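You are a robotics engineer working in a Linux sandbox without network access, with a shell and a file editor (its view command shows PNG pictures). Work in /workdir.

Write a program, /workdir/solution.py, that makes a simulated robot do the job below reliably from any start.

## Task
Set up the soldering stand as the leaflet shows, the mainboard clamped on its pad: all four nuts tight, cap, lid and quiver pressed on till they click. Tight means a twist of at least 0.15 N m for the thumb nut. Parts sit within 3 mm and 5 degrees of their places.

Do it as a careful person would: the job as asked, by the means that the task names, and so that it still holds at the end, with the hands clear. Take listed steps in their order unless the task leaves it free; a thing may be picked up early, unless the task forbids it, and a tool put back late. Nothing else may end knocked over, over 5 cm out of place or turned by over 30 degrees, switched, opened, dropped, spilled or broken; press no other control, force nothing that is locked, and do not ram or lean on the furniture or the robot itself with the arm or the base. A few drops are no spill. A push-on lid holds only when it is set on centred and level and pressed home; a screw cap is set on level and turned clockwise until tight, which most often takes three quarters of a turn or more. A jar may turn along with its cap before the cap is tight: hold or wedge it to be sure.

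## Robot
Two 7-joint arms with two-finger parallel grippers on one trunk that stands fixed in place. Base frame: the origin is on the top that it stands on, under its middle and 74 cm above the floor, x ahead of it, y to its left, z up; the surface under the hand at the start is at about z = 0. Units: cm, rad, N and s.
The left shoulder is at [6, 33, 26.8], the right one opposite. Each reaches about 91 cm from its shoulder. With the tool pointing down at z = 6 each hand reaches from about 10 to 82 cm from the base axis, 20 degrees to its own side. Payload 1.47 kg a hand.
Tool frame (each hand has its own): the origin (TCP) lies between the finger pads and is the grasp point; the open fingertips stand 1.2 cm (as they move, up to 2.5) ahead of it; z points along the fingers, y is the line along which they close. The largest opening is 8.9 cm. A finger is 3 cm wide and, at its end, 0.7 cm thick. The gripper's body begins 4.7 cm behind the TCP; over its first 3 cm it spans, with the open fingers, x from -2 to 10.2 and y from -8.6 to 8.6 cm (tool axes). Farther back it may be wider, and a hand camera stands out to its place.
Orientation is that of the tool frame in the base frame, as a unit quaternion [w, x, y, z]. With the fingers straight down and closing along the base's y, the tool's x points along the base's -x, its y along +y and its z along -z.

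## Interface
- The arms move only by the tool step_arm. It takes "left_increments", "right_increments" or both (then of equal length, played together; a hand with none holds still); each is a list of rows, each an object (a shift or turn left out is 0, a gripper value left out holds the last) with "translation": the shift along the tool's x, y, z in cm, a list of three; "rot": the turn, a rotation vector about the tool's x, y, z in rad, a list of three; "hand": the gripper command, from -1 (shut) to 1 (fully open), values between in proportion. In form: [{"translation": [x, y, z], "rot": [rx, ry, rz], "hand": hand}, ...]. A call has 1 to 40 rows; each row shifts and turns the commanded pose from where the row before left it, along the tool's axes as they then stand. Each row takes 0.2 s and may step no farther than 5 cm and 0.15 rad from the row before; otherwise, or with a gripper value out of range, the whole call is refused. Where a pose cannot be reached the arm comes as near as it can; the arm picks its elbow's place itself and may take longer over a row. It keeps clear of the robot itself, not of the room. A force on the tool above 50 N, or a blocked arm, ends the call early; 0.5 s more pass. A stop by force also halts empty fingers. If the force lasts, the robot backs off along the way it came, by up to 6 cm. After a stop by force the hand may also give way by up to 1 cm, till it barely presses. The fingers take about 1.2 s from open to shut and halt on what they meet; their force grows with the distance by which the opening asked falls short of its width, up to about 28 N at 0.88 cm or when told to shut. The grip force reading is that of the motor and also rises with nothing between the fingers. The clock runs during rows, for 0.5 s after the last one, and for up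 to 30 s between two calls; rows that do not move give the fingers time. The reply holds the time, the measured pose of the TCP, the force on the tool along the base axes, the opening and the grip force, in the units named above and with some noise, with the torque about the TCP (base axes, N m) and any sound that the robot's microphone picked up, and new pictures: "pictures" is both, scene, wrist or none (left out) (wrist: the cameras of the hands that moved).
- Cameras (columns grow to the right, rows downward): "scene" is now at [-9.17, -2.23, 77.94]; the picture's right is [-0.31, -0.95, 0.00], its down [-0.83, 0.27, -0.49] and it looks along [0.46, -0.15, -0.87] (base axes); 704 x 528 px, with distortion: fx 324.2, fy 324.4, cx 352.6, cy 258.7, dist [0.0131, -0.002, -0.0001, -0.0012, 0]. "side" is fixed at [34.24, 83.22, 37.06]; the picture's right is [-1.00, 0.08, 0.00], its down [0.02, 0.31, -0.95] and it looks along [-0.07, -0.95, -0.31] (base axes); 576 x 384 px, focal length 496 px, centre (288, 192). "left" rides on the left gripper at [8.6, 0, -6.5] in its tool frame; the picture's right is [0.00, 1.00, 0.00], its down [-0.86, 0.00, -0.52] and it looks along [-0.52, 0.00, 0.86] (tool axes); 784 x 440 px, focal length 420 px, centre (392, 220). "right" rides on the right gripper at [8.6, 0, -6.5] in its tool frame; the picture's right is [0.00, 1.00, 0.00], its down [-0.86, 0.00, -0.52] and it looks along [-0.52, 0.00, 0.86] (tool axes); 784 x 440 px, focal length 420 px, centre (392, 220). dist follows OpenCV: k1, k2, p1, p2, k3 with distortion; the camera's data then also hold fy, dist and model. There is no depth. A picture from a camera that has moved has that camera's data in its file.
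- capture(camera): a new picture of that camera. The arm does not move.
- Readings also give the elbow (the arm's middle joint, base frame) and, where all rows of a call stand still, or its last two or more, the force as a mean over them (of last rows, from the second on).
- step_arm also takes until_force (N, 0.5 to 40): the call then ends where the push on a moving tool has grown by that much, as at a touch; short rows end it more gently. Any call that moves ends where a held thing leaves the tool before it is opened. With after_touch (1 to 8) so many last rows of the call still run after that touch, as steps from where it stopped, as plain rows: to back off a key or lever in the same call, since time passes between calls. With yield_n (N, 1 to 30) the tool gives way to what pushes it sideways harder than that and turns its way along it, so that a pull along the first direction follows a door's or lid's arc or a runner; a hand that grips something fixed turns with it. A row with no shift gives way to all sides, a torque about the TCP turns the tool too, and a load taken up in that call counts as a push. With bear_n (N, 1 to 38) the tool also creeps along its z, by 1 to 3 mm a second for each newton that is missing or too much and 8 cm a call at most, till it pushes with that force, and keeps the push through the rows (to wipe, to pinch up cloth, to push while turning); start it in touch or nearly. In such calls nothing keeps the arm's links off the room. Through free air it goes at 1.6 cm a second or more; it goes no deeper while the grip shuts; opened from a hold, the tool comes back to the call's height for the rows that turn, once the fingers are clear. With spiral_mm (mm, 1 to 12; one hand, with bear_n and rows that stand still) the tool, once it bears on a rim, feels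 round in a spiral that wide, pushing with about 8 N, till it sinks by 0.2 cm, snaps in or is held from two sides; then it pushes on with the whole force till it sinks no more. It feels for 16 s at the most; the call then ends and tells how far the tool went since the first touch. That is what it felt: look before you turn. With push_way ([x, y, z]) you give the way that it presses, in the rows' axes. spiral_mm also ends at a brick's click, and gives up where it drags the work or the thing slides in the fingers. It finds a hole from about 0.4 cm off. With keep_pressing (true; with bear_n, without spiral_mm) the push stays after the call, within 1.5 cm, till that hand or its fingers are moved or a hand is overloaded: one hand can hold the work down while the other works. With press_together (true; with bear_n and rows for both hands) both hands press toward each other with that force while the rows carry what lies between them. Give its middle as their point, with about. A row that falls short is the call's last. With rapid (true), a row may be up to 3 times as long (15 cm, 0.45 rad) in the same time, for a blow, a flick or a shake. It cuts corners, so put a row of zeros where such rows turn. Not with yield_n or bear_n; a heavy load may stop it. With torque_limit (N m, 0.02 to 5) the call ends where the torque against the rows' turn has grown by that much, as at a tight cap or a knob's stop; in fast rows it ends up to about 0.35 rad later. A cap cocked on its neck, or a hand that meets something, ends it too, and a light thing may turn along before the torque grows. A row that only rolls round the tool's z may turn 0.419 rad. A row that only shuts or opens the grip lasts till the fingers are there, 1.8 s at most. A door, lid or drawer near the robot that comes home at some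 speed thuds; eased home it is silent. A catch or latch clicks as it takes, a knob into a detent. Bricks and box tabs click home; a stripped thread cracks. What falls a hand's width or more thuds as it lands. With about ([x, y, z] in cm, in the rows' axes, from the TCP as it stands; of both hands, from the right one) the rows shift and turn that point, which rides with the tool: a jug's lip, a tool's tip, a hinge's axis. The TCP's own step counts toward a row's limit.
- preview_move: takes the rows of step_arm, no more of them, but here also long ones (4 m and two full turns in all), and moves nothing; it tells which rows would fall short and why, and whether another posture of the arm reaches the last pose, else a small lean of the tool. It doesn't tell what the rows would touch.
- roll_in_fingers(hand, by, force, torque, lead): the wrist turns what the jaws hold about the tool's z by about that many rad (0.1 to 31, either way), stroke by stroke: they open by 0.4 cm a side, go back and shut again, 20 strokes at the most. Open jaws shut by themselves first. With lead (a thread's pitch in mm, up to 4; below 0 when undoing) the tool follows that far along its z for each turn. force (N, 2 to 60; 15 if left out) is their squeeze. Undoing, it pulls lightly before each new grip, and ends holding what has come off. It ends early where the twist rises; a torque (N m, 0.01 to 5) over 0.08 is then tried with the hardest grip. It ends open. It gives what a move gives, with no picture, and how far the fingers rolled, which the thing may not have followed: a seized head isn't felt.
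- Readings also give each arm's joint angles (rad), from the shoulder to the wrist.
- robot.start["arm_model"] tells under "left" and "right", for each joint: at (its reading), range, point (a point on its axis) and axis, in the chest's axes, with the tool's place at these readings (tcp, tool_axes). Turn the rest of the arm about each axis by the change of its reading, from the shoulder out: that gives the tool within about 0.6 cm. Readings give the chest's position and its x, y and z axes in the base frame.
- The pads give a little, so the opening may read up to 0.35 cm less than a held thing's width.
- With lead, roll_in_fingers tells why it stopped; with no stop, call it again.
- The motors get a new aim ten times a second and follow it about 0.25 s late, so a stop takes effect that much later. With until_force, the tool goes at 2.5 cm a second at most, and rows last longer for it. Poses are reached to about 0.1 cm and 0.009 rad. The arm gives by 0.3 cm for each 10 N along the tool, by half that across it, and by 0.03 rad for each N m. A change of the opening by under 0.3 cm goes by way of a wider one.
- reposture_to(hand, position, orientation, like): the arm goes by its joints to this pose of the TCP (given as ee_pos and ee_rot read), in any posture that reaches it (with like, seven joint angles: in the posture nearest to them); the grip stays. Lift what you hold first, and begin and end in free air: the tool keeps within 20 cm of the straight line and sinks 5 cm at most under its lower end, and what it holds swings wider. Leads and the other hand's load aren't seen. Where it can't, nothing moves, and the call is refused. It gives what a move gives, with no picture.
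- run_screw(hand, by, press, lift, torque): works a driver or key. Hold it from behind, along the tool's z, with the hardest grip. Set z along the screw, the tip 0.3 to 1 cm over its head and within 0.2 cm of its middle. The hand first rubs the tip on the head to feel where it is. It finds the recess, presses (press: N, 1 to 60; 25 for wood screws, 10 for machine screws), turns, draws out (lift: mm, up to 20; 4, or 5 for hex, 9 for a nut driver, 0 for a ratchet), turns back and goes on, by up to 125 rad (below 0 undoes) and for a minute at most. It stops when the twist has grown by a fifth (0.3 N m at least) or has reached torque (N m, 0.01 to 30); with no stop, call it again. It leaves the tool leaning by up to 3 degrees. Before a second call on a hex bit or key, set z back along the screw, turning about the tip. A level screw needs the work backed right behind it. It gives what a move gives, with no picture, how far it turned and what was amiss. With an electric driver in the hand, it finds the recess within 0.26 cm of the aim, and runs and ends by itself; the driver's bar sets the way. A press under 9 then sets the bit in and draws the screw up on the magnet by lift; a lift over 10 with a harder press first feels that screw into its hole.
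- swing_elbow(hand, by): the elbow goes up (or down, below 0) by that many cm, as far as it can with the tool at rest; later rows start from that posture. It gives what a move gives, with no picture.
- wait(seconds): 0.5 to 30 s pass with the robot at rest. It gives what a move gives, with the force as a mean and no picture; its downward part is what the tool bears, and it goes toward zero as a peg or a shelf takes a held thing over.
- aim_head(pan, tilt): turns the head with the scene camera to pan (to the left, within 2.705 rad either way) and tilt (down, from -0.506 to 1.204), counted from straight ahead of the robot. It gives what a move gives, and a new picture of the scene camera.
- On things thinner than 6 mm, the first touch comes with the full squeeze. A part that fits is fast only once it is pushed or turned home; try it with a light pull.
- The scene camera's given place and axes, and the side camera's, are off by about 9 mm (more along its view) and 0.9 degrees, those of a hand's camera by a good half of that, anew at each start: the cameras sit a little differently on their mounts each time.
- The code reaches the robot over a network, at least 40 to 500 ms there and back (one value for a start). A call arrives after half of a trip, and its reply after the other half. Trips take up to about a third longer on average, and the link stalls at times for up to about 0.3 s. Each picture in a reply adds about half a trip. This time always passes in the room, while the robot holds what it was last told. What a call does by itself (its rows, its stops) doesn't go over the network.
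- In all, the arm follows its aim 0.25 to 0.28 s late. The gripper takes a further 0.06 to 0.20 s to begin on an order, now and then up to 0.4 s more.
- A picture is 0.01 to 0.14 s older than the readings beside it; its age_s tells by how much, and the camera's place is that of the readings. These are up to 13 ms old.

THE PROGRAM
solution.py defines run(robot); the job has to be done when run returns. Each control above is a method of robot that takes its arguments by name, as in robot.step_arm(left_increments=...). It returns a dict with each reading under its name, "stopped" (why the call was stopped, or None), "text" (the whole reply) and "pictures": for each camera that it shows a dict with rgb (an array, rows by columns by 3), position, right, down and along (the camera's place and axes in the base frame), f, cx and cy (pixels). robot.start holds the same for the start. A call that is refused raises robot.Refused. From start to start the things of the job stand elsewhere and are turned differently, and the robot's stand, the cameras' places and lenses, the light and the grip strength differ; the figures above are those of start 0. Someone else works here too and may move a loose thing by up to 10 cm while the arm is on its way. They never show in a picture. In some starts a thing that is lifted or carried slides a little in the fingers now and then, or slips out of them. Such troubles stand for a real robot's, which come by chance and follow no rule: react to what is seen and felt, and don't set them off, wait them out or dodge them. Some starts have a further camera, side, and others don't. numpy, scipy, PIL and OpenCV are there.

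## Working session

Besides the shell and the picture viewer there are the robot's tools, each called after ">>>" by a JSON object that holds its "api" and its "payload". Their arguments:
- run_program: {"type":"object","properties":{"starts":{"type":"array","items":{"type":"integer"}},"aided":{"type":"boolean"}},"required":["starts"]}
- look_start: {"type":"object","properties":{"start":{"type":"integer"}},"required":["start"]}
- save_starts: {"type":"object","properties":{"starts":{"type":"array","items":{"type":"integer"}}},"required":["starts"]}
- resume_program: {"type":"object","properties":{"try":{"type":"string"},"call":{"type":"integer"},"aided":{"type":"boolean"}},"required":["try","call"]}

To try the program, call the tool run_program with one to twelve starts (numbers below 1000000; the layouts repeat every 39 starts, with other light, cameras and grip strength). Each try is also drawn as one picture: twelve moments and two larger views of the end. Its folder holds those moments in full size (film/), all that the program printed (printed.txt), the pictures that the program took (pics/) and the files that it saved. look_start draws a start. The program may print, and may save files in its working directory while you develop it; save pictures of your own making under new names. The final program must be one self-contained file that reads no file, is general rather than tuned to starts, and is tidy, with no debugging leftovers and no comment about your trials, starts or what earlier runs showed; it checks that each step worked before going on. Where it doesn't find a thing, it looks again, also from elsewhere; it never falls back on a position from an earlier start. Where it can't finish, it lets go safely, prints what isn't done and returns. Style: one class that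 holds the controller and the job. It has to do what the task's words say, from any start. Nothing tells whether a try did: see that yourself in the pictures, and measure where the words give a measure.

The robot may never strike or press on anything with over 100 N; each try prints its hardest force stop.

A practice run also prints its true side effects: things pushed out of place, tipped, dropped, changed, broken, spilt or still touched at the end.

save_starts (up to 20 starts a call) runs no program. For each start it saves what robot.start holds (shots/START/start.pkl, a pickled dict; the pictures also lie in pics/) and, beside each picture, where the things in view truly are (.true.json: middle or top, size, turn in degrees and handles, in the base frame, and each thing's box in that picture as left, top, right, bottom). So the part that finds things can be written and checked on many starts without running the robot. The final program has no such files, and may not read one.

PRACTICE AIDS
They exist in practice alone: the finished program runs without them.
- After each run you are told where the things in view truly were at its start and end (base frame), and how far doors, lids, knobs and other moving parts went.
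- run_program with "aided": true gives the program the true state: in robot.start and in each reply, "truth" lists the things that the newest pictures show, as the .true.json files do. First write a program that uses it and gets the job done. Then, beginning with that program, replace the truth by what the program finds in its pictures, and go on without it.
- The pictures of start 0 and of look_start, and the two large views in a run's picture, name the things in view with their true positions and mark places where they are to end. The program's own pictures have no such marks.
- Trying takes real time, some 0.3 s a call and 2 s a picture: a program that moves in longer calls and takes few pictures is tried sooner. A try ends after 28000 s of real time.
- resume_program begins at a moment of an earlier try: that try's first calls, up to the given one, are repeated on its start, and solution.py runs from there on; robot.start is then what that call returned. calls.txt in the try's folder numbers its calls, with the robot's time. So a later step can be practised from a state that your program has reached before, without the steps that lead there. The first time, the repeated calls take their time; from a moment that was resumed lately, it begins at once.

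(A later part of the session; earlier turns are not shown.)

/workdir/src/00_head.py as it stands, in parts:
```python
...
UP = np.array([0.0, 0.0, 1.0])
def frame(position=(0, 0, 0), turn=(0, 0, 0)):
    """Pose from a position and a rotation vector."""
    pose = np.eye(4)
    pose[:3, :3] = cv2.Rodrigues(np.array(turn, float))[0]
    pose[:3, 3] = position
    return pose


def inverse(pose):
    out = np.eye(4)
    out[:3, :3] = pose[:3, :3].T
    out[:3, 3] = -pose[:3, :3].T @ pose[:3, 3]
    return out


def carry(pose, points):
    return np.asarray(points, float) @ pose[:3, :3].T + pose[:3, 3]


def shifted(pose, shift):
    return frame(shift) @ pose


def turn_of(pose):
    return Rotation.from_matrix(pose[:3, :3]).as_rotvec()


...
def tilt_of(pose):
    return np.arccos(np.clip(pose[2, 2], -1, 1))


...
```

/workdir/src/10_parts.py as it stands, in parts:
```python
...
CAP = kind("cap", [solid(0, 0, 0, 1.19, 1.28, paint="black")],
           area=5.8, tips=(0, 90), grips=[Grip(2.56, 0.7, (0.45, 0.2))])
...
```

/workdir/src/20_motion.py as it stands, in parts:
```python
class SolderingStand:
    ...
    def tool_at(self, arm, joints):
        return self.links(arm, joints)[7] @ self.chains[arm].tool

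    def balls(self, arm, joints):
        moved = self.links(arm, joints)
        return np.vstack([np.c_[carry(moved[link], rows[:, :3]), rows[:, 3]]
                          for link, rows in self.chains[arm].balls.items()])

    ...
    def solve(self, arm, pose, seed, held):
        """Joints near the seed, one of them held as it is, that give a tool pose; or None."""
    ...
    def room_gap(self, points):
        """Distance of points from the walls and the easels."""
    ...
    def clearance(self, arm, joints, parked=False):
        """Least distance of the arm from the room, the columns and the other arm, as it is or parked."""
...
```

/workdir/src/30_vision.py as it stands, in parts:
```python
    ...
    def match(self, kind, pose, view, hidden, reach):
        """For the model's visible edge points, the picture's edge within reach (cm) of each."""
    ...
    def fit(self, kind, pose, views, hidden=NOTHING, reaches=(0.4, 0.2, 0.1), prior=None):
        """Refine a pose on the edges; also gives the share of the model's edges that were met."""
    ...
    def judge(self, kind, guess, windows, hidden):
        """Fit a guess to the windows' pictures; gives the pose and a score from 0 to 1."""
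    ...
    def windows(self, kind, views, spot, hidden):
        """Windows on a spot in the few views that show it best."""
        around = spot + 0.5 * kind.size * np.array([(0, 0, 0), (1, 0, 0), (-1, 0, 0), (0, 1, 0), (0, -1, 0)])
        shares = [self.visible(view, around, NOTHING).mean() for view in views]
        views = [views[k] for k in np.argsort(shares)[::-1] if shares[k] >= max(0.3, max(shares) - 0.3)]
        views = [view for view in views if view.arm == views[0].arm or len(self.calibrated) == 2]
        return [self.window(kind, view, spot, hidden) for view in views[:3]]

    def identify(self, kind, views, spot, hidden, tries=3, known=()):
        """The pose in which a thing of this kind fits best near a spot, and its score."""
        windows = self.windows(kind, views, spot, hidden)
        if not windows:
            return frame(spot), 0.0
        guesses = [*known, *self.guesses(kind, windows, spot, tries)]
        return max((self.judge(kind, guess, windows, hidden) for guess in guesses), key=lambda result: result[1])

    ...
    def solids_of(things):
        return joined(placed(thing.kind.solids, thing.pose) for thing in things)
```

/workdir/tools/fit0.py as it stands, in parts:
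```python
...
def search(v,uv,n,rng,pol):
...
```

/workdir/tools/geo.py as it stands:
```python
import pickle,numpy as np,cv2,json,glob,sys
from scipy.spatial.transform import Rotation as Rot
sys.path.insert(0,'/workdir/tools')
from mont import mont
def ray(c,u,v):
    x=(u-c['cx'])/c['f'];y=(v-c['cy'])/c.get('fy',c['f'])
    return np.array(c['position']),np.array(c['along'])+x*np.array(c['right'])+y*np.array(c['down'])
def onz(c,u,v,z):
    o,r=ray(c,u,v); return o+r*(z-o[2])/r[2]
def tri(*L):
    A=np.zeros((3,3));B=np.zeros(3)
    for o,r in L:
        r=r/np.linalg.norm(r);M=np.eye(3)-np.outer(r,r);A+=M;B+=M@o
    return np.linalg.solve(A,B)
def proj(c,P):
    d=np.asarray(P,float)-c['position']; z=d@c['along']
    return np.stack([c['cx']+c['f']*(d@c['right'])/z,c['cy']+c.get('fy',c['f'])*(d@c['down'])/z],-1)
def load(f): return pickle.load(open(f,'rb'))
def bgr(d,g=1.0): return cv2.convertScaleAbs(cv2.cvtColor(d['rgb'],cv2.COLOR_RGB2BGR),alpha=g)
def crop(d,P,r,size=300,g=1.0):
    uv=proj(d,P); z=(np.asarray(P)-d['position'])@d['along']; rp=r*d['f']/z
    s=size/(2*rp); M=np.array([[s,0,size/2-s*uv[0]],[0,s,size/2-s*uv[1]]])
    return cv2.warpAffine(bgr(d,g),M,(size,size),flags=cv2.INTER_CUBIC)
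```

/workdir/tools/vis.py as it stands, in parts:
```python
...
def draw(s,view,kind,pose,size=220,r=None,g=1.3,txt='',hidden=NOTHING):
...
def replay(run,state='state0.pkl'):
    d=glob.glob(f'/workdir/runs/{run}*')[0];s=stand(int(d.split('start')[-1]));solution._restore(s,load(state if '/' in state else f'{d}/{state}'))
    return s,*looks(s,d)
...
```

View /workdir/view/a.png

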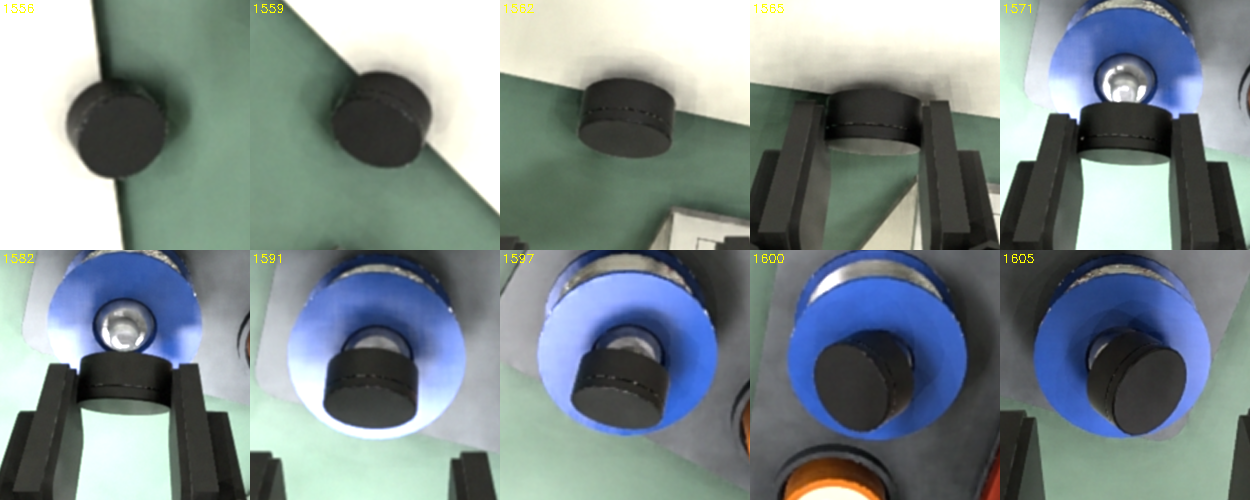

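```bash
cd /workdir/tools && cat > t_b.py <<'E'
from vis import *
s,L,view=replay('013_start46','state14.pkl')
V={l['call']:i for i,l in enumerate(L)}
vs=[view(V[1556]),view(V[1559])];hid=s.solids_of(t for t in s.things if t.kind is not CAP)
spot=np.array([49.64,-50.91,1.0]);W=s.windows(CAP,vs,spot,hid)
p,sc=s.identify(CAP,vs,spot,hid,5);print(np.degrees(tilt_of(p)),sc,p[:3,2])
res=[(sc,p)];m=carry(p,CAP.middle)
for a in (15,30):
  for w in ((1,0,0),(-1,0,0),(0,1,0),(0,-1,0)):
    g=frame(m,np.radians(a)*np.array(w))@shifted(p,-m);q,c=s.judge(CAP,g,W,hid);res.append((c,q));print(a,w,round(np.degrees(tilt_of(q))),round(c,2),q[:3,2],carry(q,CAP.middle),s.fit(CAP,q,vs,hid,())[1].round(2))
b=max(res,key=lambda r:r[0])[1]
vs+=[view(V[1562])]
cv2.imwrite('/workdir/view/a.png',np.vstack([np.hstack([draw(s,v,CAP,q,260,g=2.5) for v in vs]) for q in (p,b)]))
E
python3 t_b.py
```

```text
18.88715634512493 0.6454435094885861 [-0.26 -0.2   0.95]
15 (1, 0, 0) 27 0.61 [-0.33 -0.31  0.89] [ 49.36 -50.97   1.05] 0.44
15 (-1, 0, 0) 26 0.68 [-0.41 -0.14  0.9 ] [ 49.4  -50.99   0.99] 0.53
15 (0, 1, 0) 23 0.65 [-0.27 -0.29  0.92] [ 49.32 -50.98   1.05] 0.5
15 (0, -1, 0) 27 0.68 [-0.43 -0.14  0.89] [ 49.4  -50.99   1.  ] 0.54
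30 (1, 0, 0) 34 0.65 [-0.33 -0.45  0.83] [ 49.34 -50.92   1.12] 0.53
30 (-1, 0, 0) 27 0.69 [-0.46 -0.04  0.89] [ 49.39 -51.     1.02] 0.55
30 (0, 1, 0) 21 0.78 [0.35 0.   0.94] [ 49.36 -50.94   1.09] 0.74
30 (0, -1, 0) 29 0.68 [-0.47 -0.1   0.88] [ 49.39 -50.98   1.03] 0.54
```

View /workdir/view/a.png

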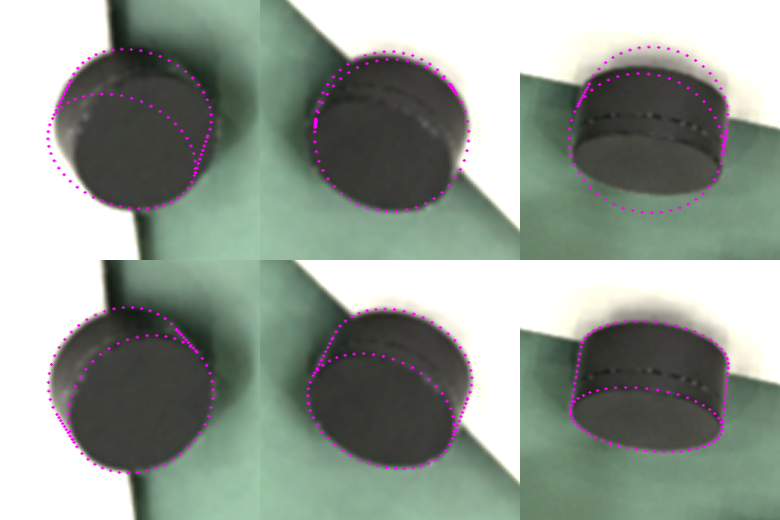

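```bash
cd /workdir/tools && sed -n 705,707p ../runs/013_start52/calls.txt | cut -c1-300; cat > t_b.py <<'E'
from vis import *
s,L,view=replay('013_start52','state3.pkl')
q=np.array([-0.96, 0.79, 0.95, 2.7, 0.07, -1.28, -0.66]);arm='left'
p=s.tool_at(arm,q);print(p)
for dz in (0,-5,-9.7):
    q=s.solve(arm,shifted(p,UP*dz),q,2);b=s.balls(arm,q)[:10];print(dz,q);print(np.c_[b,s.room_gap(b[:,:3])-b[:,3]][2:9].round(1))
E
python3 t_b.py; ls ../runs/013_start52/film
```

```text
705 1537.3 s step_arm
706 1540.4 s step_arm
707 1542.2 s reposture_to
[[ 0.34  0.01  0.94 56.11]
 [-0.   -1.    0.01 35.35]
 [ 0.94 -0.01 -0.34 14.09]
 [ 0.    0.    0.    1.  ]]
0 [-0.96  0.79  0.95  2.7   0.07 -1.28 -0.66]
[[22.7 49.4 45.2  9.5 41.2]
 [29.  45.7 38.5  7.5 34.7]
 [30.6 40.6 31.1  5.5 34. ]
 [30.8 35.4 23.8  6.  29.4]
 [30.9 30.4 16.8  7.5 22.9]
 [33.3 35.1 22.4  5.5 27.2]
 [39.8 35.2 20.   4.5 22.5]]
-5 [-1.    1.12  0.95  2.62 -0.03 -1.37 -0.91]
[[24.5 54.1 36.8  9.5 33.7]
 [30.3 49.3 30.3  7.5 28.6]
 [31.6 42.6 24.3  5.5 29.7]
 [31.5 35.7 18.5  6.  27. ]
 [31.4 29.  13.1  7.5 20.6]
 [33.3 35.1 17.4  5.5 25.4]
 [39.8 35.2 15.   4.5 20.9]]
-9.7 [-1.08  1.42  0.95  2.55 -0.15 -1.39 -1.15]
[[23.6 56.9 28.2  9.5 30.4]
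 [29.5 51.5 22.3  7.5 25.5]
 [31.2 43.8 17.7  5.5 27.1]
 [31.6 35.8 13.7  6.  25.3]
 [31.9 28.1  9.8  7.5 18.5]
 [33.3 35.1 12.7  5.5 23.8]
 [39.8 35.2 10.3  4.5 19.4]]
00_0s.png
01_40s.png
02_92s.png
03_168s.png
04_274s.png
05_424s.png
06_652s.png
07_851s.png
08_1047s.png
09_1225s.png
10_1508s.png
11_1832s.png
```

```bash
cd /workdir && for a in "40 2841 2960" "46 5032 5140" "59 1458 1560" "64 3511 3900"; do set -- $a; echo $1; python3 tools/lg.py 013_start$1 $2 $3 "hold|follow|locate q|plan|short|press|examine|ODD" 7; done; for a in "40 5721 6400" "59 2599 3300"; do set -- $a; echo $1; python3 tools/lg.py 013_start$1 $2 $3 "hold|follow|locate i|plan|short|press|examine|ODD" 7; done
```

```text
40
2841#846 follow lid [-. -. -.] .0 .81
2858#852 locate quiver [45.05 -26.69 .59] 0 .81
2858#852 plan quiver right direct .04 [. -. 4.72] lean 0 slants [0,0] to [36.4 -14.1 1.1] 0 
2868#855 follow quiver [-.07 .01 .] .014 .82
2875#858 hold quiver [-.02 -.01 3.88] change [-.01 -.01 .] [-. -.001 -.005] .6
2883#862 hold quiver [-.02 -.01 3.88] change [-. -. .] [-. -.001 .] .59
2883#862 follow base [-.06 -.05 .01] -.002 .4
46
5032#1819 follow lid [.02 .07 -.] .0 .88
5046#1825 locate quiver [26.05 -49.27 .6] 0 .82
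5046#1825 plan quiver right direct .36 [. -. 4.72] lean 0 slants [0,0] to [41.7 -19.3 1.] 0 
5051#1828 follow quiver [.03 .03 .] -.005 .87
5058#1831 hold quiver [-.01 -.01 3.83] change [-.01 -.01 -.] [-. .001 -.007] .61
5069#1835 hold quiver [-.01 -.01 3.83] change [-. -. .] [-. -.001 .001] .52
5069#1835 follow base [.02 -.04 .01] .0 .45
59
1459#623 follow lid [-. -. .] -.0 .84
1472#629 locate quiver [10.25 -58.44 .6] 0 .78
1472#629 plan quiver right direct .05 [. -. 4.72] lean 0 slants [0,0] to [31.3 -49.2 1.1] 0 
1480#632 follow quiver [-.04 .06 .] .009 .81
1488#635 hold quiver [-.06 . 3.87] change [-.02 .01 -.] [. .001 .005] .61
1496#639 hold quiver [-.06 . 3.87] change [. -. -.] [. .001 -.001] .61
1496#639 follow base [.03 . .] .003 .43
64
3512#1241 follow lid [-.02 .05 .] -.0 .86
3528#1249 locate quiver [17.26 -37.53 .42] 12 .74
3528#1249 plan quiver right direct 2.81 [1.14 . 3.41] lean 20 slants [8,20] to [40.4 -.9 1.1] 0 
3538#1254 follow quiver [-.15 -.38 -.] .128 .8
3540#1255 ODD lower<close_on<seize<attempt None right hand out of reach,approached as far as the arm can: row 3 (row 3: the arm would meet the robot's body; short by .5 cm and .017 rad) stops so far: 
3569#1266 locate quiver [17.03 -37.99 .43] 12 .72
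3569#1266 plan quiver right direct 2.87 [.43 . 4.52] lean 20 slants [23,20] to [40.4 -.9 1.1] 0 
... 33
40
5736#2093 locate iron [45.34 -37.22 2.1] 90 .75
5736#2093 plan iron right direct 2.25 [9.87 . 7.62] lean 60 slants [30,35] to [36.9 -14.2 2.8] 25 
5747#2097 follow iron [.01 .03 -.] -.001 .68
5754#2100 hold iron [.43 .01 2.19] change [. .01 .] [.002 -.001 -.003] .7
5787#2114 locate iron [45.37 -37.22 2.14] 90 .76
5787#2114 plan iron right direct 3.16 [-9.87 . 7.62] lean 60 slants [30,35] to [36.9 -14.2 2.8] 25 
5796#2118 follow iron [.09 -.01 .] -.0 .71
... 61
59
2615#1121 locate iron [27.7 -77.5 2.16] 90 .8
2615#1121 plan iron right direct 2.18 [8.73 . 9.25] lean 50 slants [40,25] to [31.8 -49.3 2.8] 25 
2625#1124 follow iron [-.03 -.01 -.] .002 .74
2632#1127 hold iron [.39 . 2.13] change [. . -.] [-.001 -. .001] .77
2641#1131 hold iron [.39 .01 2.13] change [. . .] [.005 . -.006] .76
2641#1131 follow base [-.08 .13 .] .004 .67
2650#1133  short [-.14 -.06 -.28] [-.3,.4,-.5] 
... 78
```

```bash
cd /workdir/tools && cat > t_b.py <<'E'
from vis import *
s,L,view=replay('013_start67','state7.pkl');arm='right'
a=np.array([0.96,-0.83,-0.76,2.45,1.76,0.6,-1.31]);b=np.array([-0.19,0.23,-0.41,2.0,0.37,0.45,-2.45]);m=np.array([0.4,-0.0,-0.83,1.82,1.02,1.38,-0.85])
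A,B,M=[s.tool_at(arm,q) for q in (a,b,m)];print(A[:3,3],B[:3,3],M[:3,3],'z',A[:3,2],B[:3,2],M[:3,2])
w=turn_of(inverse(A)@B)
for t in (0,.2,.33,.5,.65,.8):
    J=s.tool_at(arm,a+t*(b-a));S=A@frame(turn=w*t)
    print(t,J[:3,3],np.linalg.norm(turn_of(inverse(J)@M)).round(2),'cart',A[:3,3]+t*(B-A)[:3,3],np.linalg.norm(turn_of(inverse(S)@M)).round(2),s.clearance(arm,a+t*(b-a),True).round(1))
bl=s.balls(arm,m);print((s.room_gap(bl[:,:3])-bl[:,3]).round(1))
E
python3 t_b.py; python3 - <<'E'
import re,glob,numpy as np
# duration of repostures against the largest joint change, loaded or not
out={0:[],1:[]}
for d in sorted(glob.glob('/workdir/runs/013_start*')):
    last=None
    for l in open(d+'/log.txt'):
        m=re.match(r'#(\d+) t([\d.]+) (\w+) (\w) .*-> (\[.*?\]) .* w([\d.]+) g([\d.]+)',l)
        if m[3]!='reposture_to' or 'stopped' in l or 'refused' in l: last=None;continue
        q=np.array(eval(re.search(r'q(\[.*?\])',l)[1]));p=np.array(eval(m[5]));t=float(m[2])
        if last and last[0]==m[4]: out[int(float(m[7])>15 and float(m[6])>.5)].append((t-last[2],np.abs(q-last[1]).max(),np.linalg.norm(p-last[3])))
        last=(m[4],q,t,p)
for k in out:
    a=np.array(out[k]);A=np.c_[np.ones(len(a)),a[:,1:]];c=np.linalg.lstsq(A,a[:,0],rcond=None)[0];print(k,len(a),c.round(3),np.std(A@c-a[:,0]).round(2))
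E
```

```text
[ 50.01 -20.56  50.42] [ 57.75 -66.55  21.8 ] [ 58.78 -35.86  40.61] z [0.57 0.79 0.22] [ 0.44 -0.2  -0.87] [ 0.4   0.74 -0.54]
0 [ 50.01 -20.56  50.42] 0.82 cart [ 50.01 -20.56  50.42] 0.82 12.3
0.2 [ 54.81 -26.58  46.33] 0.68 cart [ 51.56 -29.76  44.7 ] 0.51 8.3
0.33 [ 57.52 -31.66  43.14] 0.8 cart [ 52.56 -35.74  40.98] 0.52 5.9
0.5 [ 60.07 -39.55  38.47] 1.08 cart [ 53.88 -43.56  36.11] 0.77 3.5
0.65 [ 61.06 -47.37  33.95] 1.35 cart [ 55.04 -50.45  31.82] 1.09 2.2
0.8 [ 60.65 -55.62  29.04] 1.61 cart [ 56.2  -57.35  27.53] 1.44 1.8
[43.7 44.5 39.8 38.  33.3 24.9 15.8 11.5  9.6  8.1  6.8  5.   9.4  6.5  8.9  0.2  4.1  4.9  8. ]
0 829 [1.008 1.004 0.006] 0.26
1 110 [1.15  0.995 0.004] 0.3
```

```bash
cd /workdir; wc src/*.py; cat src/00_head.py; cat src/20_motion.py
```

```text
   122    658   4157 src/00_head.py
   299   2386  17564 src/10_parts.py
   368   2021  18431 src/20_motion.py
   327   2331  20007 src/30_vision.py
   226   1383  12390 src/40_survey.py
   154   1078   9027 src/50_plan.py
   341   2022  18100 src/60_handle.py
    55    399   3661 src/90_dev.py
  1892  12278 103337 total
"""Set up the soldering stand as its leaflet shows.

The head camera measures the room; the hand cameras find the parts by colour
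and fit solid models to their edges.  Lengths are cm, angles rad, forces N, and
poses are 4 x 4 matrices in the robot's base frame unless said otherwise.
"""
from collections import namedtuple
from itertools import product
from types import SimpleNamespace

import cv2
import numpy as np
from scipy import ndimage
from scipy.spatial.transform import Rotation

ARMS = ("left", "right")
UP = np.array([0.0, 0.0, 1.0])


def frame(position=(0, 0, 0), turn=(0, 0, 0)):
    """Pose from a position and a rotation vector."""
    pose = np.eye(4)
    pose[:3, :3] = cv2.Rodrigues(np.array(turn, float))[0]
    pose[:3, 3] = position
    return pose


def inverse(pose):
    out = np.eye(4)
    out[:3, :3] = pose[:3, :3].T
    out[:3, 3] = -pose[:3, :3].T @ pose[:3, 3]
    return out


def carry(pose, points):
    return np.asarray(points, float) @ pose[:3, :3].T + pose[:3, 3]


def shifted(pose, shift):
    return frame(shift) @ pose


def turn_of(pose):
    return Rotation.from_matrix(pose[:3, :3]).as_rotvec()


def unit(vector):
    return vector / (np.linalg.norm(vector, axis=-1, keepdims=True) + 1e-12)


def wrap(angle):
    return (angle + np.pi) % (2 * np.pi) - np.pi


def tilt_of(pose):
    return np.arccos(np.clip(pose[2, 2], -1, 1))


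def yaw_of(pose):
    return np.arctan2(pose[1, 0] - pose[0, 1], pose[0, 0] + pose[1, 1])


def laid_flat(pose, height):
    return frame((*pose[:2, 3], height), UP * yaw_of(pose))


def spins(count):
    """So many even turns about z."""
    return np.array([frame(turn=2 * np.pi * k / count * UP) for k in range(count)])


def hand_down(position, yaw, lean=0.0):
    """Tool pose with the fingers down; a positive lean lifts the camera's side."""
    return frame(position, (0, 0, yaw)) @ frame(turn=(0, np.pi + lean, 0))


def fingertip(width):
    """How far the fingertips stand ahead of the TCP at this opening."""
    return np.sqrt(5.5 ** 2 - (width / 2 - 0.8) ** 2) - 2.98


# ---------------------------------------------------------------- the robot

OPEN = 8.88
CAMERA_LEAN = np.arctan2(0.5167, 0.8562)
CAMERA_MOUNT = (frame((8.62, 0, -6.55), (0, -CAMERA_LEAN, 0))
                @ frame(turn=(0, 0, np.pi / 2)))
REST = (0.0, -0.5, 0.0, 1.65, 0.0, 2.0)
# Families of postures: the joint that is held, and the angles of the third and the fifth.
# Those with the forearm turned over reach near the shoulder.
SWIVELS = [(2, angle, 0.0) for angle in (0.0, 0.5, -0.5, 1.0, -1.0)]
FLIPS = [(4, -1.1, 2.6), (4, 1.1, -2.6)]

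# Balls (x, y, z, radius) that cover the links.  Those of the arm are given by
# link for the upright arm, from the shoulder; those of the hand in tool axes.
LINK_BALLS = {
    2: [(0, 0, 12, 7.5), (0, 0, 21, 7.0)],
    3: [(5.25, 0, 29.3, 9.5)],
    4: [(-1, 0, 37, 7.5), (-2.5, 0, 46, 5.5), (-2.5, 0, 55, 6.0)],
    5: [(-2.5, 0, 63.6, 7.5)],
}
HAND_BALLS = np.array([
    (0, 0, -24.3, 5.5), (0, 0, -17.3, 4.5), (0, 0, -13, 4.3), (0, 0, -8.5, 3.8),
    (0, 6.3, -6, 2.4), (0, -6.3, -6, 2.4),
    (0, 3.5, -7.5, 2.5), (0, -3.5, -7.5, 2.5), (8.6, 0, -7, 2.5), (5.5, 0, -10, 2.5),
    (0, 4.5, -2.5, 1.8), (0, -4.5, -2.5, 1.8)], float)
# Capsules (from, to, radius): the foot and shoulder of each arm, and the head's column.
COLUMNS = np.array([(6, 33, 0, 6, 33, 20, 5.3), (6, 33, 24, 6, 33, 27, 7.5),
                    (6, -33, 0, 6, -33, 20, 5.3), (6, -33, 24, 6, -33, 27, 7.5),
                    (0, 0, 0, 0, 0, 8, 7.0), (0, 0, 10, -14, 0, 75, 3.5)])
# The robot keeps each arm so much farther from these than the balls need.
SELF_MARGINS = dict(left=(2.6, -1.0, 2.6, 3.0, 0.0, 0.0), right=(2.6, 3.0, 2.6, -1.0, 0.0, 0.0))
# An easel leans back by this much for each cm of its height.
EASEL_SLOPE, EASEL_HEIGHT = 0.46, 32.0

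BENCH_WIDTH = 116.0
SWEEPS = (0.0, -11.0, 9.0)
HOVER = 4.5
LIKELY, SURE = 0.4, 0.56
# A model is compared with a picture on so many cells each way, and slid across it by so many.
CELLS, SLIDE = 20, 9
FLOOR = np.stack(np.meshgrid(np.arange(-8, 100, 0.5), np.arange(-110, 110, 0.5), [0.0], indexing="ij"), -1)[:, :, 0]
class SolderingStand:
    """The controller of both arms and the job they do."""

    def __init__(self, robot):
        self.robot = robot
        self.now = robot.start
        self.chains = {arm: self.read_chain(arm) for arm in ARMS}
        for arm in ARMS:
            self.chains[arm].parked = self.balls(arm, np.r_[REST, 0])
        self.room = self.mat = self.base = None
        self.trays = self.racks = NOTHING
        self.offset = {arm: np.zeros(3) for arm in ARMS}
        self.mount = {arm: np.eye(4) for arm in ARMS}
        self.calibrated = set()
        self.tint = {}
        self.things = []
        self.load = {arm: np.zeros((0, 3)) for arm in ARMS}
        self.held = None
        self.aim = {}
        self.level, self.skyline = 0.0, 8.5
        self.shunned = []
        self.sounds = []

    # ------------------------------------------------------------ kinematics

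    def read_chain(self, arm):
        """Joint axes, tool pose and covering balls of the upright arm."""
        model = self.robot.start["arm_model"][arm]
        moved = frame(self.robot.start["chest position"])
        points, axes = [], []
        for point, axis, angle in zip(model["point"], model["axis"], model["at"]):
            axis = unit(np.array(axis, float))
            points.append(carry(moved, point))
            axes.append(moved[:3, :3] @ axis)
            moved = moved @ frame(point, -angle * axis) @ frame(-np.array(point))
        tool = frame(model["tcp"], Rotation.from_matrix(np.transpose(model["tool_axes"])).as_rotvec())
        tool = moved @ tool
        balls = {link: np.array(rows, float) + [*points[0], 0] for link, rows in LINK_BALLS.items()}
        balls[7] = np.c_[carry(tool, HAND_BALLS[:, :3]), HAND_BALLS[:, 3]]
        return SimpleNamespace(points=np.array(points), axes=np.array(axes), tool=tool,
                               balls=balls, limits=np.array(model["range"]))

    def links(self, arm, joints):
        """How each link has moved from the upright arm."""
        chain = self.chains[arm]
        moved = [np.eye(4)]
        for point, axis, angle in zip(chain.points, chain.axes, joints):
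            step = frame(turn=angle * axis)
            step[:3, 3] = point - step[:3, :3] @ point
            moved.append(moved[-1] @ step)
        return np.array(moved)

    def tool_at(self, arm, joints):
        return self.links(arm, joints)[7] @ self.chains[arm].tool

    def balls(self, arm, joints):
        moved = self.links(arm, joints)
        return np.vstack([np.c_[carry(moved[link], rows[:, :3]), rows[:, 3]]
                          for link, rows in self.chains[arm].balls.items()])

    def seed(self, arm, pose, swivel, twist):
        """Rough elbow-up joints for a pose."""
        chain = self.chains[arm]
        wrist = carry(pose, (0, 0, -24.7)) - chain.points[0]
        stretch = np.clip(np.hypot(*wrist[:2]) / 60, 0.2, 1.1)
        joints = np.array([np.arctan2(wrist[1], wrist[0]) * chain.axes[0, 2] - swivel, 1.7 * stretch - 1.1,
                           swivel, 3.3 - 1.9 * stretch, twist, -0.7 if twist else 0.9, 0])
        joints[6] = (yaw_of(inverse(self.tool_at(arm, joints)) @ pose)
                     * np.sign(chain.axes[6] @ chain.tool[:3, 2]))
        return joints

    def solve(self, arm, pose, seed, held):
        """Joints near the seed, one of them held as it is, that give a tool pose; or None."""
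        chain = self.chains[arm]
        joints = np.array(seed, float)
        free = np.arange(7) != held
        for _ in range(20):
            moved = self.links(arm, joints)
            tool = moved[7] @ chain.tool
            error = np.r_[pose[:3, 3] - tool[:3, 3], 30 * turn_of(pose @ inverse(tool))]
            if np.abs(error).max() < 0.01:
                joints[::2] = wrap(joints[::2])
                inside = (joints > chain.limits[:, 0] + 0.05) & (joints < chain.limits[:, 1] - 0.05)
                return joints if inside.all() else None
            axes = np.einsum("nij,nj->ni", moved[:7, :3, :3], chain.axes)
            points = np.einsum("nij,nj->ni", moved[:7, :3, :3], chain.points) + moved[:7, :3, 3]
            rates = np.c_[np.cross(axes, tool[:3, 3] - points), 30 * axes][free].T
            step = np.linalg.solve(rates.T @ rates + 0.5 * np.eye(6), rates.T @ error)
            joints[free] += step / max(1.0, np.abs(step).max() / 0.5)
        return None

    # -------------------------------------------------------------- clearance

    def room_gap(self, points):
        """Distance of points from the walls and the easels."""
        x, y, z = np.moveaxis(points, -1, 0)
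        gap = np.minimum(self.room.back - x, y - self.room.right)
        for front, low, high in self.room.easels:
            ahead = (front + EASEL_SLOPE * z - x) / np.hypot(1, EASEL_SLOPE)
            outside = np.stack([ahead, np.maximum(low - y, y - high), z - EASEL_HEIGHT])
            gap = np.minimum(gap, np.linalg.norm(np.maximum(outside, 0), axis=0)
                             + np.minimum(outside.max(0), 0))
        return gap

    @staticmethod
    def column_gap(points, margins=0.0):
        off, along = points[..., None, :] - COLUMNS[:, :3], COLUMNS[:, 3:6] - COLUMNS[:, :3]
        share = np.clip((off * along).sum(-1) / (along ** 2).sum(1), 0, 1)
        return (np.linalg.norm(off - share[..., None] * along, axis=-1) - COLUMNS[:, 6] - margins).min(-1)

    def clearance(self, arm, joints, parked=False):
        """Least distance of the arm from the room, the columns and the other arm, as it is or parked."""
        balls = self.balls(arm, joints)
        points, radii = balls[:, :3], balls[:, 3]
        other = self.other(arm)
        theirs = self.chains[other].parked if parked else self.balls(other, self.joints(other))
        gaps = [np.linalg.norm(points[:, None] - theirs[:, :3], axis=2) - theirs[:, 3] - radii[:, None],
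                self.column_gap(points[2:], SELF_MARGINS[arm]) - radii[2:], points[:, 2] - radii + 1.0]
        if self.room:
            gaps.append(self.room_gap(points) - radii)
        return min(gap.min() for gap in gaps)

    def posture(self, arm, poses):
        """Joints for each of some poses near each other, in the clearest posture; and its clearance."""
        best, gap = None, 0.0
        spans = [np.linalg.norm(carry(pose, (0, 0, -24.7)) - self.chains[arm].points[0]) for pose in poses]
        for held, swivel, twist in SWIVELS * int(max(spans) < 75) + FLIPS * int(min(spans) < 24):
            way = [self.seed(arm, poses[0], swivel, twist)]
            for pose in poses:
                way.append(self.solve(arm, pose, way[-1], held))
                if way[-1] is None or (len(way) > 2 and np.abs(way[-1] - way[-2]).max() > 2.2):
                    break
            else:
                least = min(self.clearance(arm, joints, parked=True) for joints in way[1:])
                if least > gap + (0 if best is None else 0.7):
                    best, gap = way[1:], least
                if gap > 1.5:
                    break
        return best, gap

    def headroom(self, arm, pose):
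        """How far the tool and its load are above the height at which they pass over everything."""
        return pose[2, 3] + (self.load[arm] @ pose[2, :3]).min(initial=-3.0) - self.skyline - 2.5

    def way_is_free(self, arm, start, end, floor, need):
        """Whether the joints may go straight from start to end, with no less headroom than floor."""
        shares = np.linspace(0, 1, 4 + int(10 * np.abs(end - start).max()))[1:]
        for share in np.r_[shares[::3], shares[1::3], shares[2::3]]:
            joints = start + share * (end - start)
            tool = self.tool_at(arm, joints)
            lowest = min(self.headroom(arm, tool), self.balls(arm, joints)[:, 2].min() - self.skyline - 5.5)
            if lowest < floor or self.clearance(arm, joints) < need:
                return False
            load = carry(tool, self.load[arm])
            if len(load) and min(self.room_gap(load).min(), self.column_gap(load).min()) < need:
                return False
        return True

    def route(self, arm, start, end):
        """Postures to pass on a free way from start to end, or None."""
        floor = min(-2.0, *(self.headroom(arm, self.tool_at(arm, q)) - 1.0 for q in (start, end)))
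        need = min(1.0, *(self.clearance(arm, q) - 0.3 for q in (start, end)))
        if self.way_is_free(arm, start, end, floor, need):
            return [end]
        limits = self.chains[arm].limits + [0.08, -0.08]
        dice = np.random.default_rng(0)
        trees = [[[start]], [[end]]]
        for attempt in range(600):
            grown, facing = trees[attempt % 2], trees[1 - attempt % 2]
            aim = start + dice.random() * (end - start)
            aim = np.clip(aim + dice.normal(size=7) * (0.15 + attempt / 500), *limits.T)
            branch = min(grown, key=lambda way: np.abs(way[-1] - aim).sum())
            if not self.way_is_free(arm, branch[-1], aim, floor, need):
                continue
            grown.append(branch + [aim])
            for twig in (facing[0], min(facing, key=lambda way: np.abs(way[-1] - aim).sum())):
                if self.way_is_free(arm, aim, twig[-1], floor, need):
                    way = grown[-1] + twig[::-1]
                    return self.shortened(arm, way[::-1] if attempt % 2 else way, floor, need)
        return None

    def shortened(self, arm, way, floor, need):
        kept, at = [], 0
        while at < len(way) - 1:
            at = next(k for k in range(len(way) - 1, at, -1)
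                      if k == at + 1 or self.way_is_free(arm, way[at], way[k], floor, need))
            kept.append(way[at])
        return kept

    # ----------------------------------------------------------------- moving

    @staticmethod
    def other(arm):
        return ARMS[1 - ARMS.index(arm)]

    def joints(self, arm):
        return np.array(self.now[arm + "_joint angles"], float)

    def width(self, arm):
        return self.now[arm + "_width"]

    def pose(self, arm):
        """The tool's pose, in the frame in which its camera is placed."""
        w, x, y, z = self.now[arm + "_ee_rot"]
        return frame(self.now[arm + "_ee_pos"] + self.offset[arm],
                     Rotation.from_quat([x, y, z, w]).as_rotvec())

    def order(self, control, **arguments):
        """Call one of the robot's controls; a refusal counts as a stop."""
        try:
            self.now = getattr(self.robot, control)(**arguments)
        except self.robot.Refused as refusal:
            self.now = dict(self.now, stopped=f"refused: {refusal}", pictures={}, heard=None)
        self.sounds += [self.now["heard"]] if self.now.get("heard") else []
        if self.now["stopped"] or "bear_n" in arguments or "torque" in arguments:
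            self.aim = {}
        return self.now

    def rows(self, start, end, stride=3.0):
        """Rows that lead the tool straight from one pose to another."""
        change = inverse(start) @ end
        turn = turn_of(change)
        count = int(max(np.linalg.norm(change[:3, 3]) / stride, np.linalg.norm(turn) / 0.12)) + 1
        return [{"translation": (change[:3, 3] @ frame(turn=turn * i / count)[:3, :3] / count).tolist(),
                 "rot": (turn / count).tolist()} for i in range(count)]

    def play(self, arm, rows, **options):
        for first in range(0, len(rows), 40):
            self.order("step_arm", **{arm + "_increments": rows[first:first + 40]}, **options)
            if self.now["stopped"]:
                break
        return self.now

    def move(self, arm, pose, stride=3.0, **options):
        """A short straight move, counted from the pose that the arm was last told where that is known."""
        start = self.aim.get(arm, self.pose(arm))
        self.aim[arm] = pose
        self.play(arm, self.rows(start, pose, stride), **options)
        if np.linalg.norm((self.pose(arm) - pose)[:3, 3]) > 0.6:
            self.aim = {}
        return self.now

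    def overhead(self, arm, pose, more=0.0):
        """Where the tool passes over everything: straight above a pose, or slanting off a column near it."""
        lift = max(0.0, more - self.headroom(arm, pose))
        offs = pose[:2, 3] - COLUMNS[:, :2]
        off = offs[np.linalg.norm(offs, axis=1).argmin()]
        way = lift * UP + np.r_[unit(off) * np.clip(21 - np.linalg.norm(off), 0, lift), 0]
        if way[:2].any() and self.hand_gap([shifted(pose, share * way) for share in (0.2, 0.4, 0.6)], OPEN * 0.7,
                                           self.obstacles(near=pose[:3, 3])).min() < 1.5:
            way = lift * UP
        return shifted(pose, way)

    def rise(self, arm, more=0.0):
        if self.headroom(arm, self.pose(arm)) < more - 1.0:
            self.move(arm, self.overhead(arm, self.pose(arm), more))

    def swing(self, arm, joints):
        """Go straight by the joints to a posture, in legs that are nearly straight for the tool."""
        start = self.joints(arm)
        ends = [self.tool_at(arm, q)[:3, 3] for q in (start, (start + joints) / 2, joints)]
        if np.linalg.norm(ends[1] - (ends[0] + ends[2]) / 2) > 12 or ends[1][2] < min(ends[0][2], ends[2][2]) - 3:
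            return self.swing(arm, (start + joints) / 2) and self.swing(arm, joints)
        pose = self.tool_at(arm, joints)
        x, y, z, w = Rotation.from_matrix(pose[:3, :3]).as_quat().tolist()
        self.order("reposture_to", hand=arm, position=pose[:3, 3].tolist(),
                   orientation=[w, x, y, z], like=joints.tolist())
        if self.now["stopped"]:
            return False
        self.aim[arm] = shifted(pose, self.offset[arm])
        return np.abs(self.joints(arm) - joints).max() < 0.5

    def assume(self, arm, joints):
        """Go by a free way to a posture, anew from wherever a leg ends otherwise than planned."""
        for _ in range(2):
            way = self.route(arm, self.joints(arm), joints)
            if way and all(self.swing(arm, leg) for leg in way):
                return True
            if way is None or self.now["stopped"]:
                break
        return False

    def travel(self, arm, *poses, pictures="none"):
        """Bring the tool to the first pose, in a posture that suits all; tells whether it got there."""
        self.park(self.other(arm))
        high = self.overhead(arm, poses[0])
        postures, _ = self.posture(arm, [high, *poses])
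        if postures is None:
            return False
        self.rise(arm)
        if not self.assume(arm, postures[0]):
            self.shunned.append((arm, poses[-1]))
            return False
        if high[2, 3] > poses[0][2, 3] + 0.05:
            self.move(arm, poses[0], pictures=pictures)
        return not self.now["stopped"] and np.linalg.norm(self.pose(arm)[:3, 3] - poses[0][:3, 3]) < 1.0

    def parked(self, arm):
        return np.abs(self.joints(arm)[:6] - REST).max() < 0.15

    def park(self, arm):
        """Raise the arm over its own base, where it is in nobody's way."""
        if self.parked(arm):
            return True
        rest = np.r_[REST, np.clip(self.joints(arm)[6], -2.9, 2.9)]
        self.rise(arm)
        if self.assume(arm, rest):
            return True
        self.rise(arm, 20.0)
        return self.assume(arm, rest) or self.swing(arm, rest)

    def grip(self, arm, width, **options):
        """Bring the fingers to an opening, or shut them on what is between them."""
        return self.play(arm, [{"hand": float(np.clip(2 * width / OPEN - 1, -1, 1))}], **options)

    # ---------------------------------------------------------------- the room

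    def measure_room(self):
        """Find the two walls and the easels from where the green mat ends."""
        self.mat = np.zeros(FLOOR.shape[:2], bool)
        for pan in (0.45, -0.45):
            self.mat |= self.mat_in(self.order("aim_head", pan=pan, tilt=1.0)["pictures"]["scene"])
        self.room = self.room_from(self.mat)

    @staticmethod
    def mat_in(picture):
        """Which points of the floor grid the head camera shows as mat."""
        axes = np.array([picture["right"], picture["down"], picture["along"]])
        local = (FLOOR.reshape(-1, 3) - picture["position"]) @ axes.T
        lens = np.array([[picture["f"], 0, picture["cx"]],
                         [0, picture.get("fy", picture["f"]), picture["cy"]], [0, 0, 1.0]])
        local[:, 2] = np.maximum(local[:, 2], 0.3 * np.linalg.norm(local, axis=1))
        pixels = cv2.projectPoints(local, np.zeros(3), np.zeros(3), lens,
                                   np.array(picture.get("dist", np.zeros(5)), float))[0]
        pixels = pixels.reshape(*FLOOR.shape[:2], 2).astype(np.float32)
        image = cv2.remap(cv2.GaussianBlur(picture["rgb"].astype(np.float32), (0, 0), 0.9),
                          pixels[..., 0], pixels[..., 1], cv2.INTER_LINEAR)
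        logs = np.log(image + 2)
        tint = logs[..., [0, 2]] - logs[..., 1:2]
        near = (FLOOR[..., 0] < 50) & (np.abs(FLOOR[..., 1]) < 50) & (image[..., 1] > 10)
        green = near & (tint.sum(-1) < np.percentile(tint[near].sum(-1), 40))
        mat = np.linalg.norm(tint - np.median(tint[green], axis=0), axis=-1) < 0.11
        mat &= np.abs(logs[..., 1] - np.median(logs[green, 1])) < 0.55
        return ndimage.binary_opening(mat, np.ones((4, 4)))

    @staticmethod
    def room_from(mat):
        xs, ys = FLOOR[:, 0, 0], FLOOR[0, :, 1]
        labels, _ = ndimage.label(mat)
        sizes = np.bincount(labels.ravel())
        mat = mat & (sizes[labels] > 400)
        back = xs[np.flatnonzero(mat.sum(1) > 20).max()]
        right = ys[np.flatnonzero(mat.sum(0) > 30).min()]
        row = np.searchsorted(xs, back - 14)
        covered, _ = ndimage.label(~mat[row - 2:row + 3].any(0) & (ys > right))
        easels = []
        for (span,) in ndimage.find_objects(covered):
            if span.stop - span.start < 40:
                continue
            fronts = [xs[np.flatnonzero(column).max()] for column in mat[:row, span].T if column.any()]
            if not fronts:
                continue
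            front = np.percentile(fronts, 60)
            edge = np.searchsorted(xs, front + 2.0)
            sides = np.flatnonzero(~mat[edge:edge + 3, span].any(0)) + span.start
            easels.append((front, ys[sides.min()], ys[sides.max()]))
        return SimpleNamespace(back=back, right=right, easels=easels)
```

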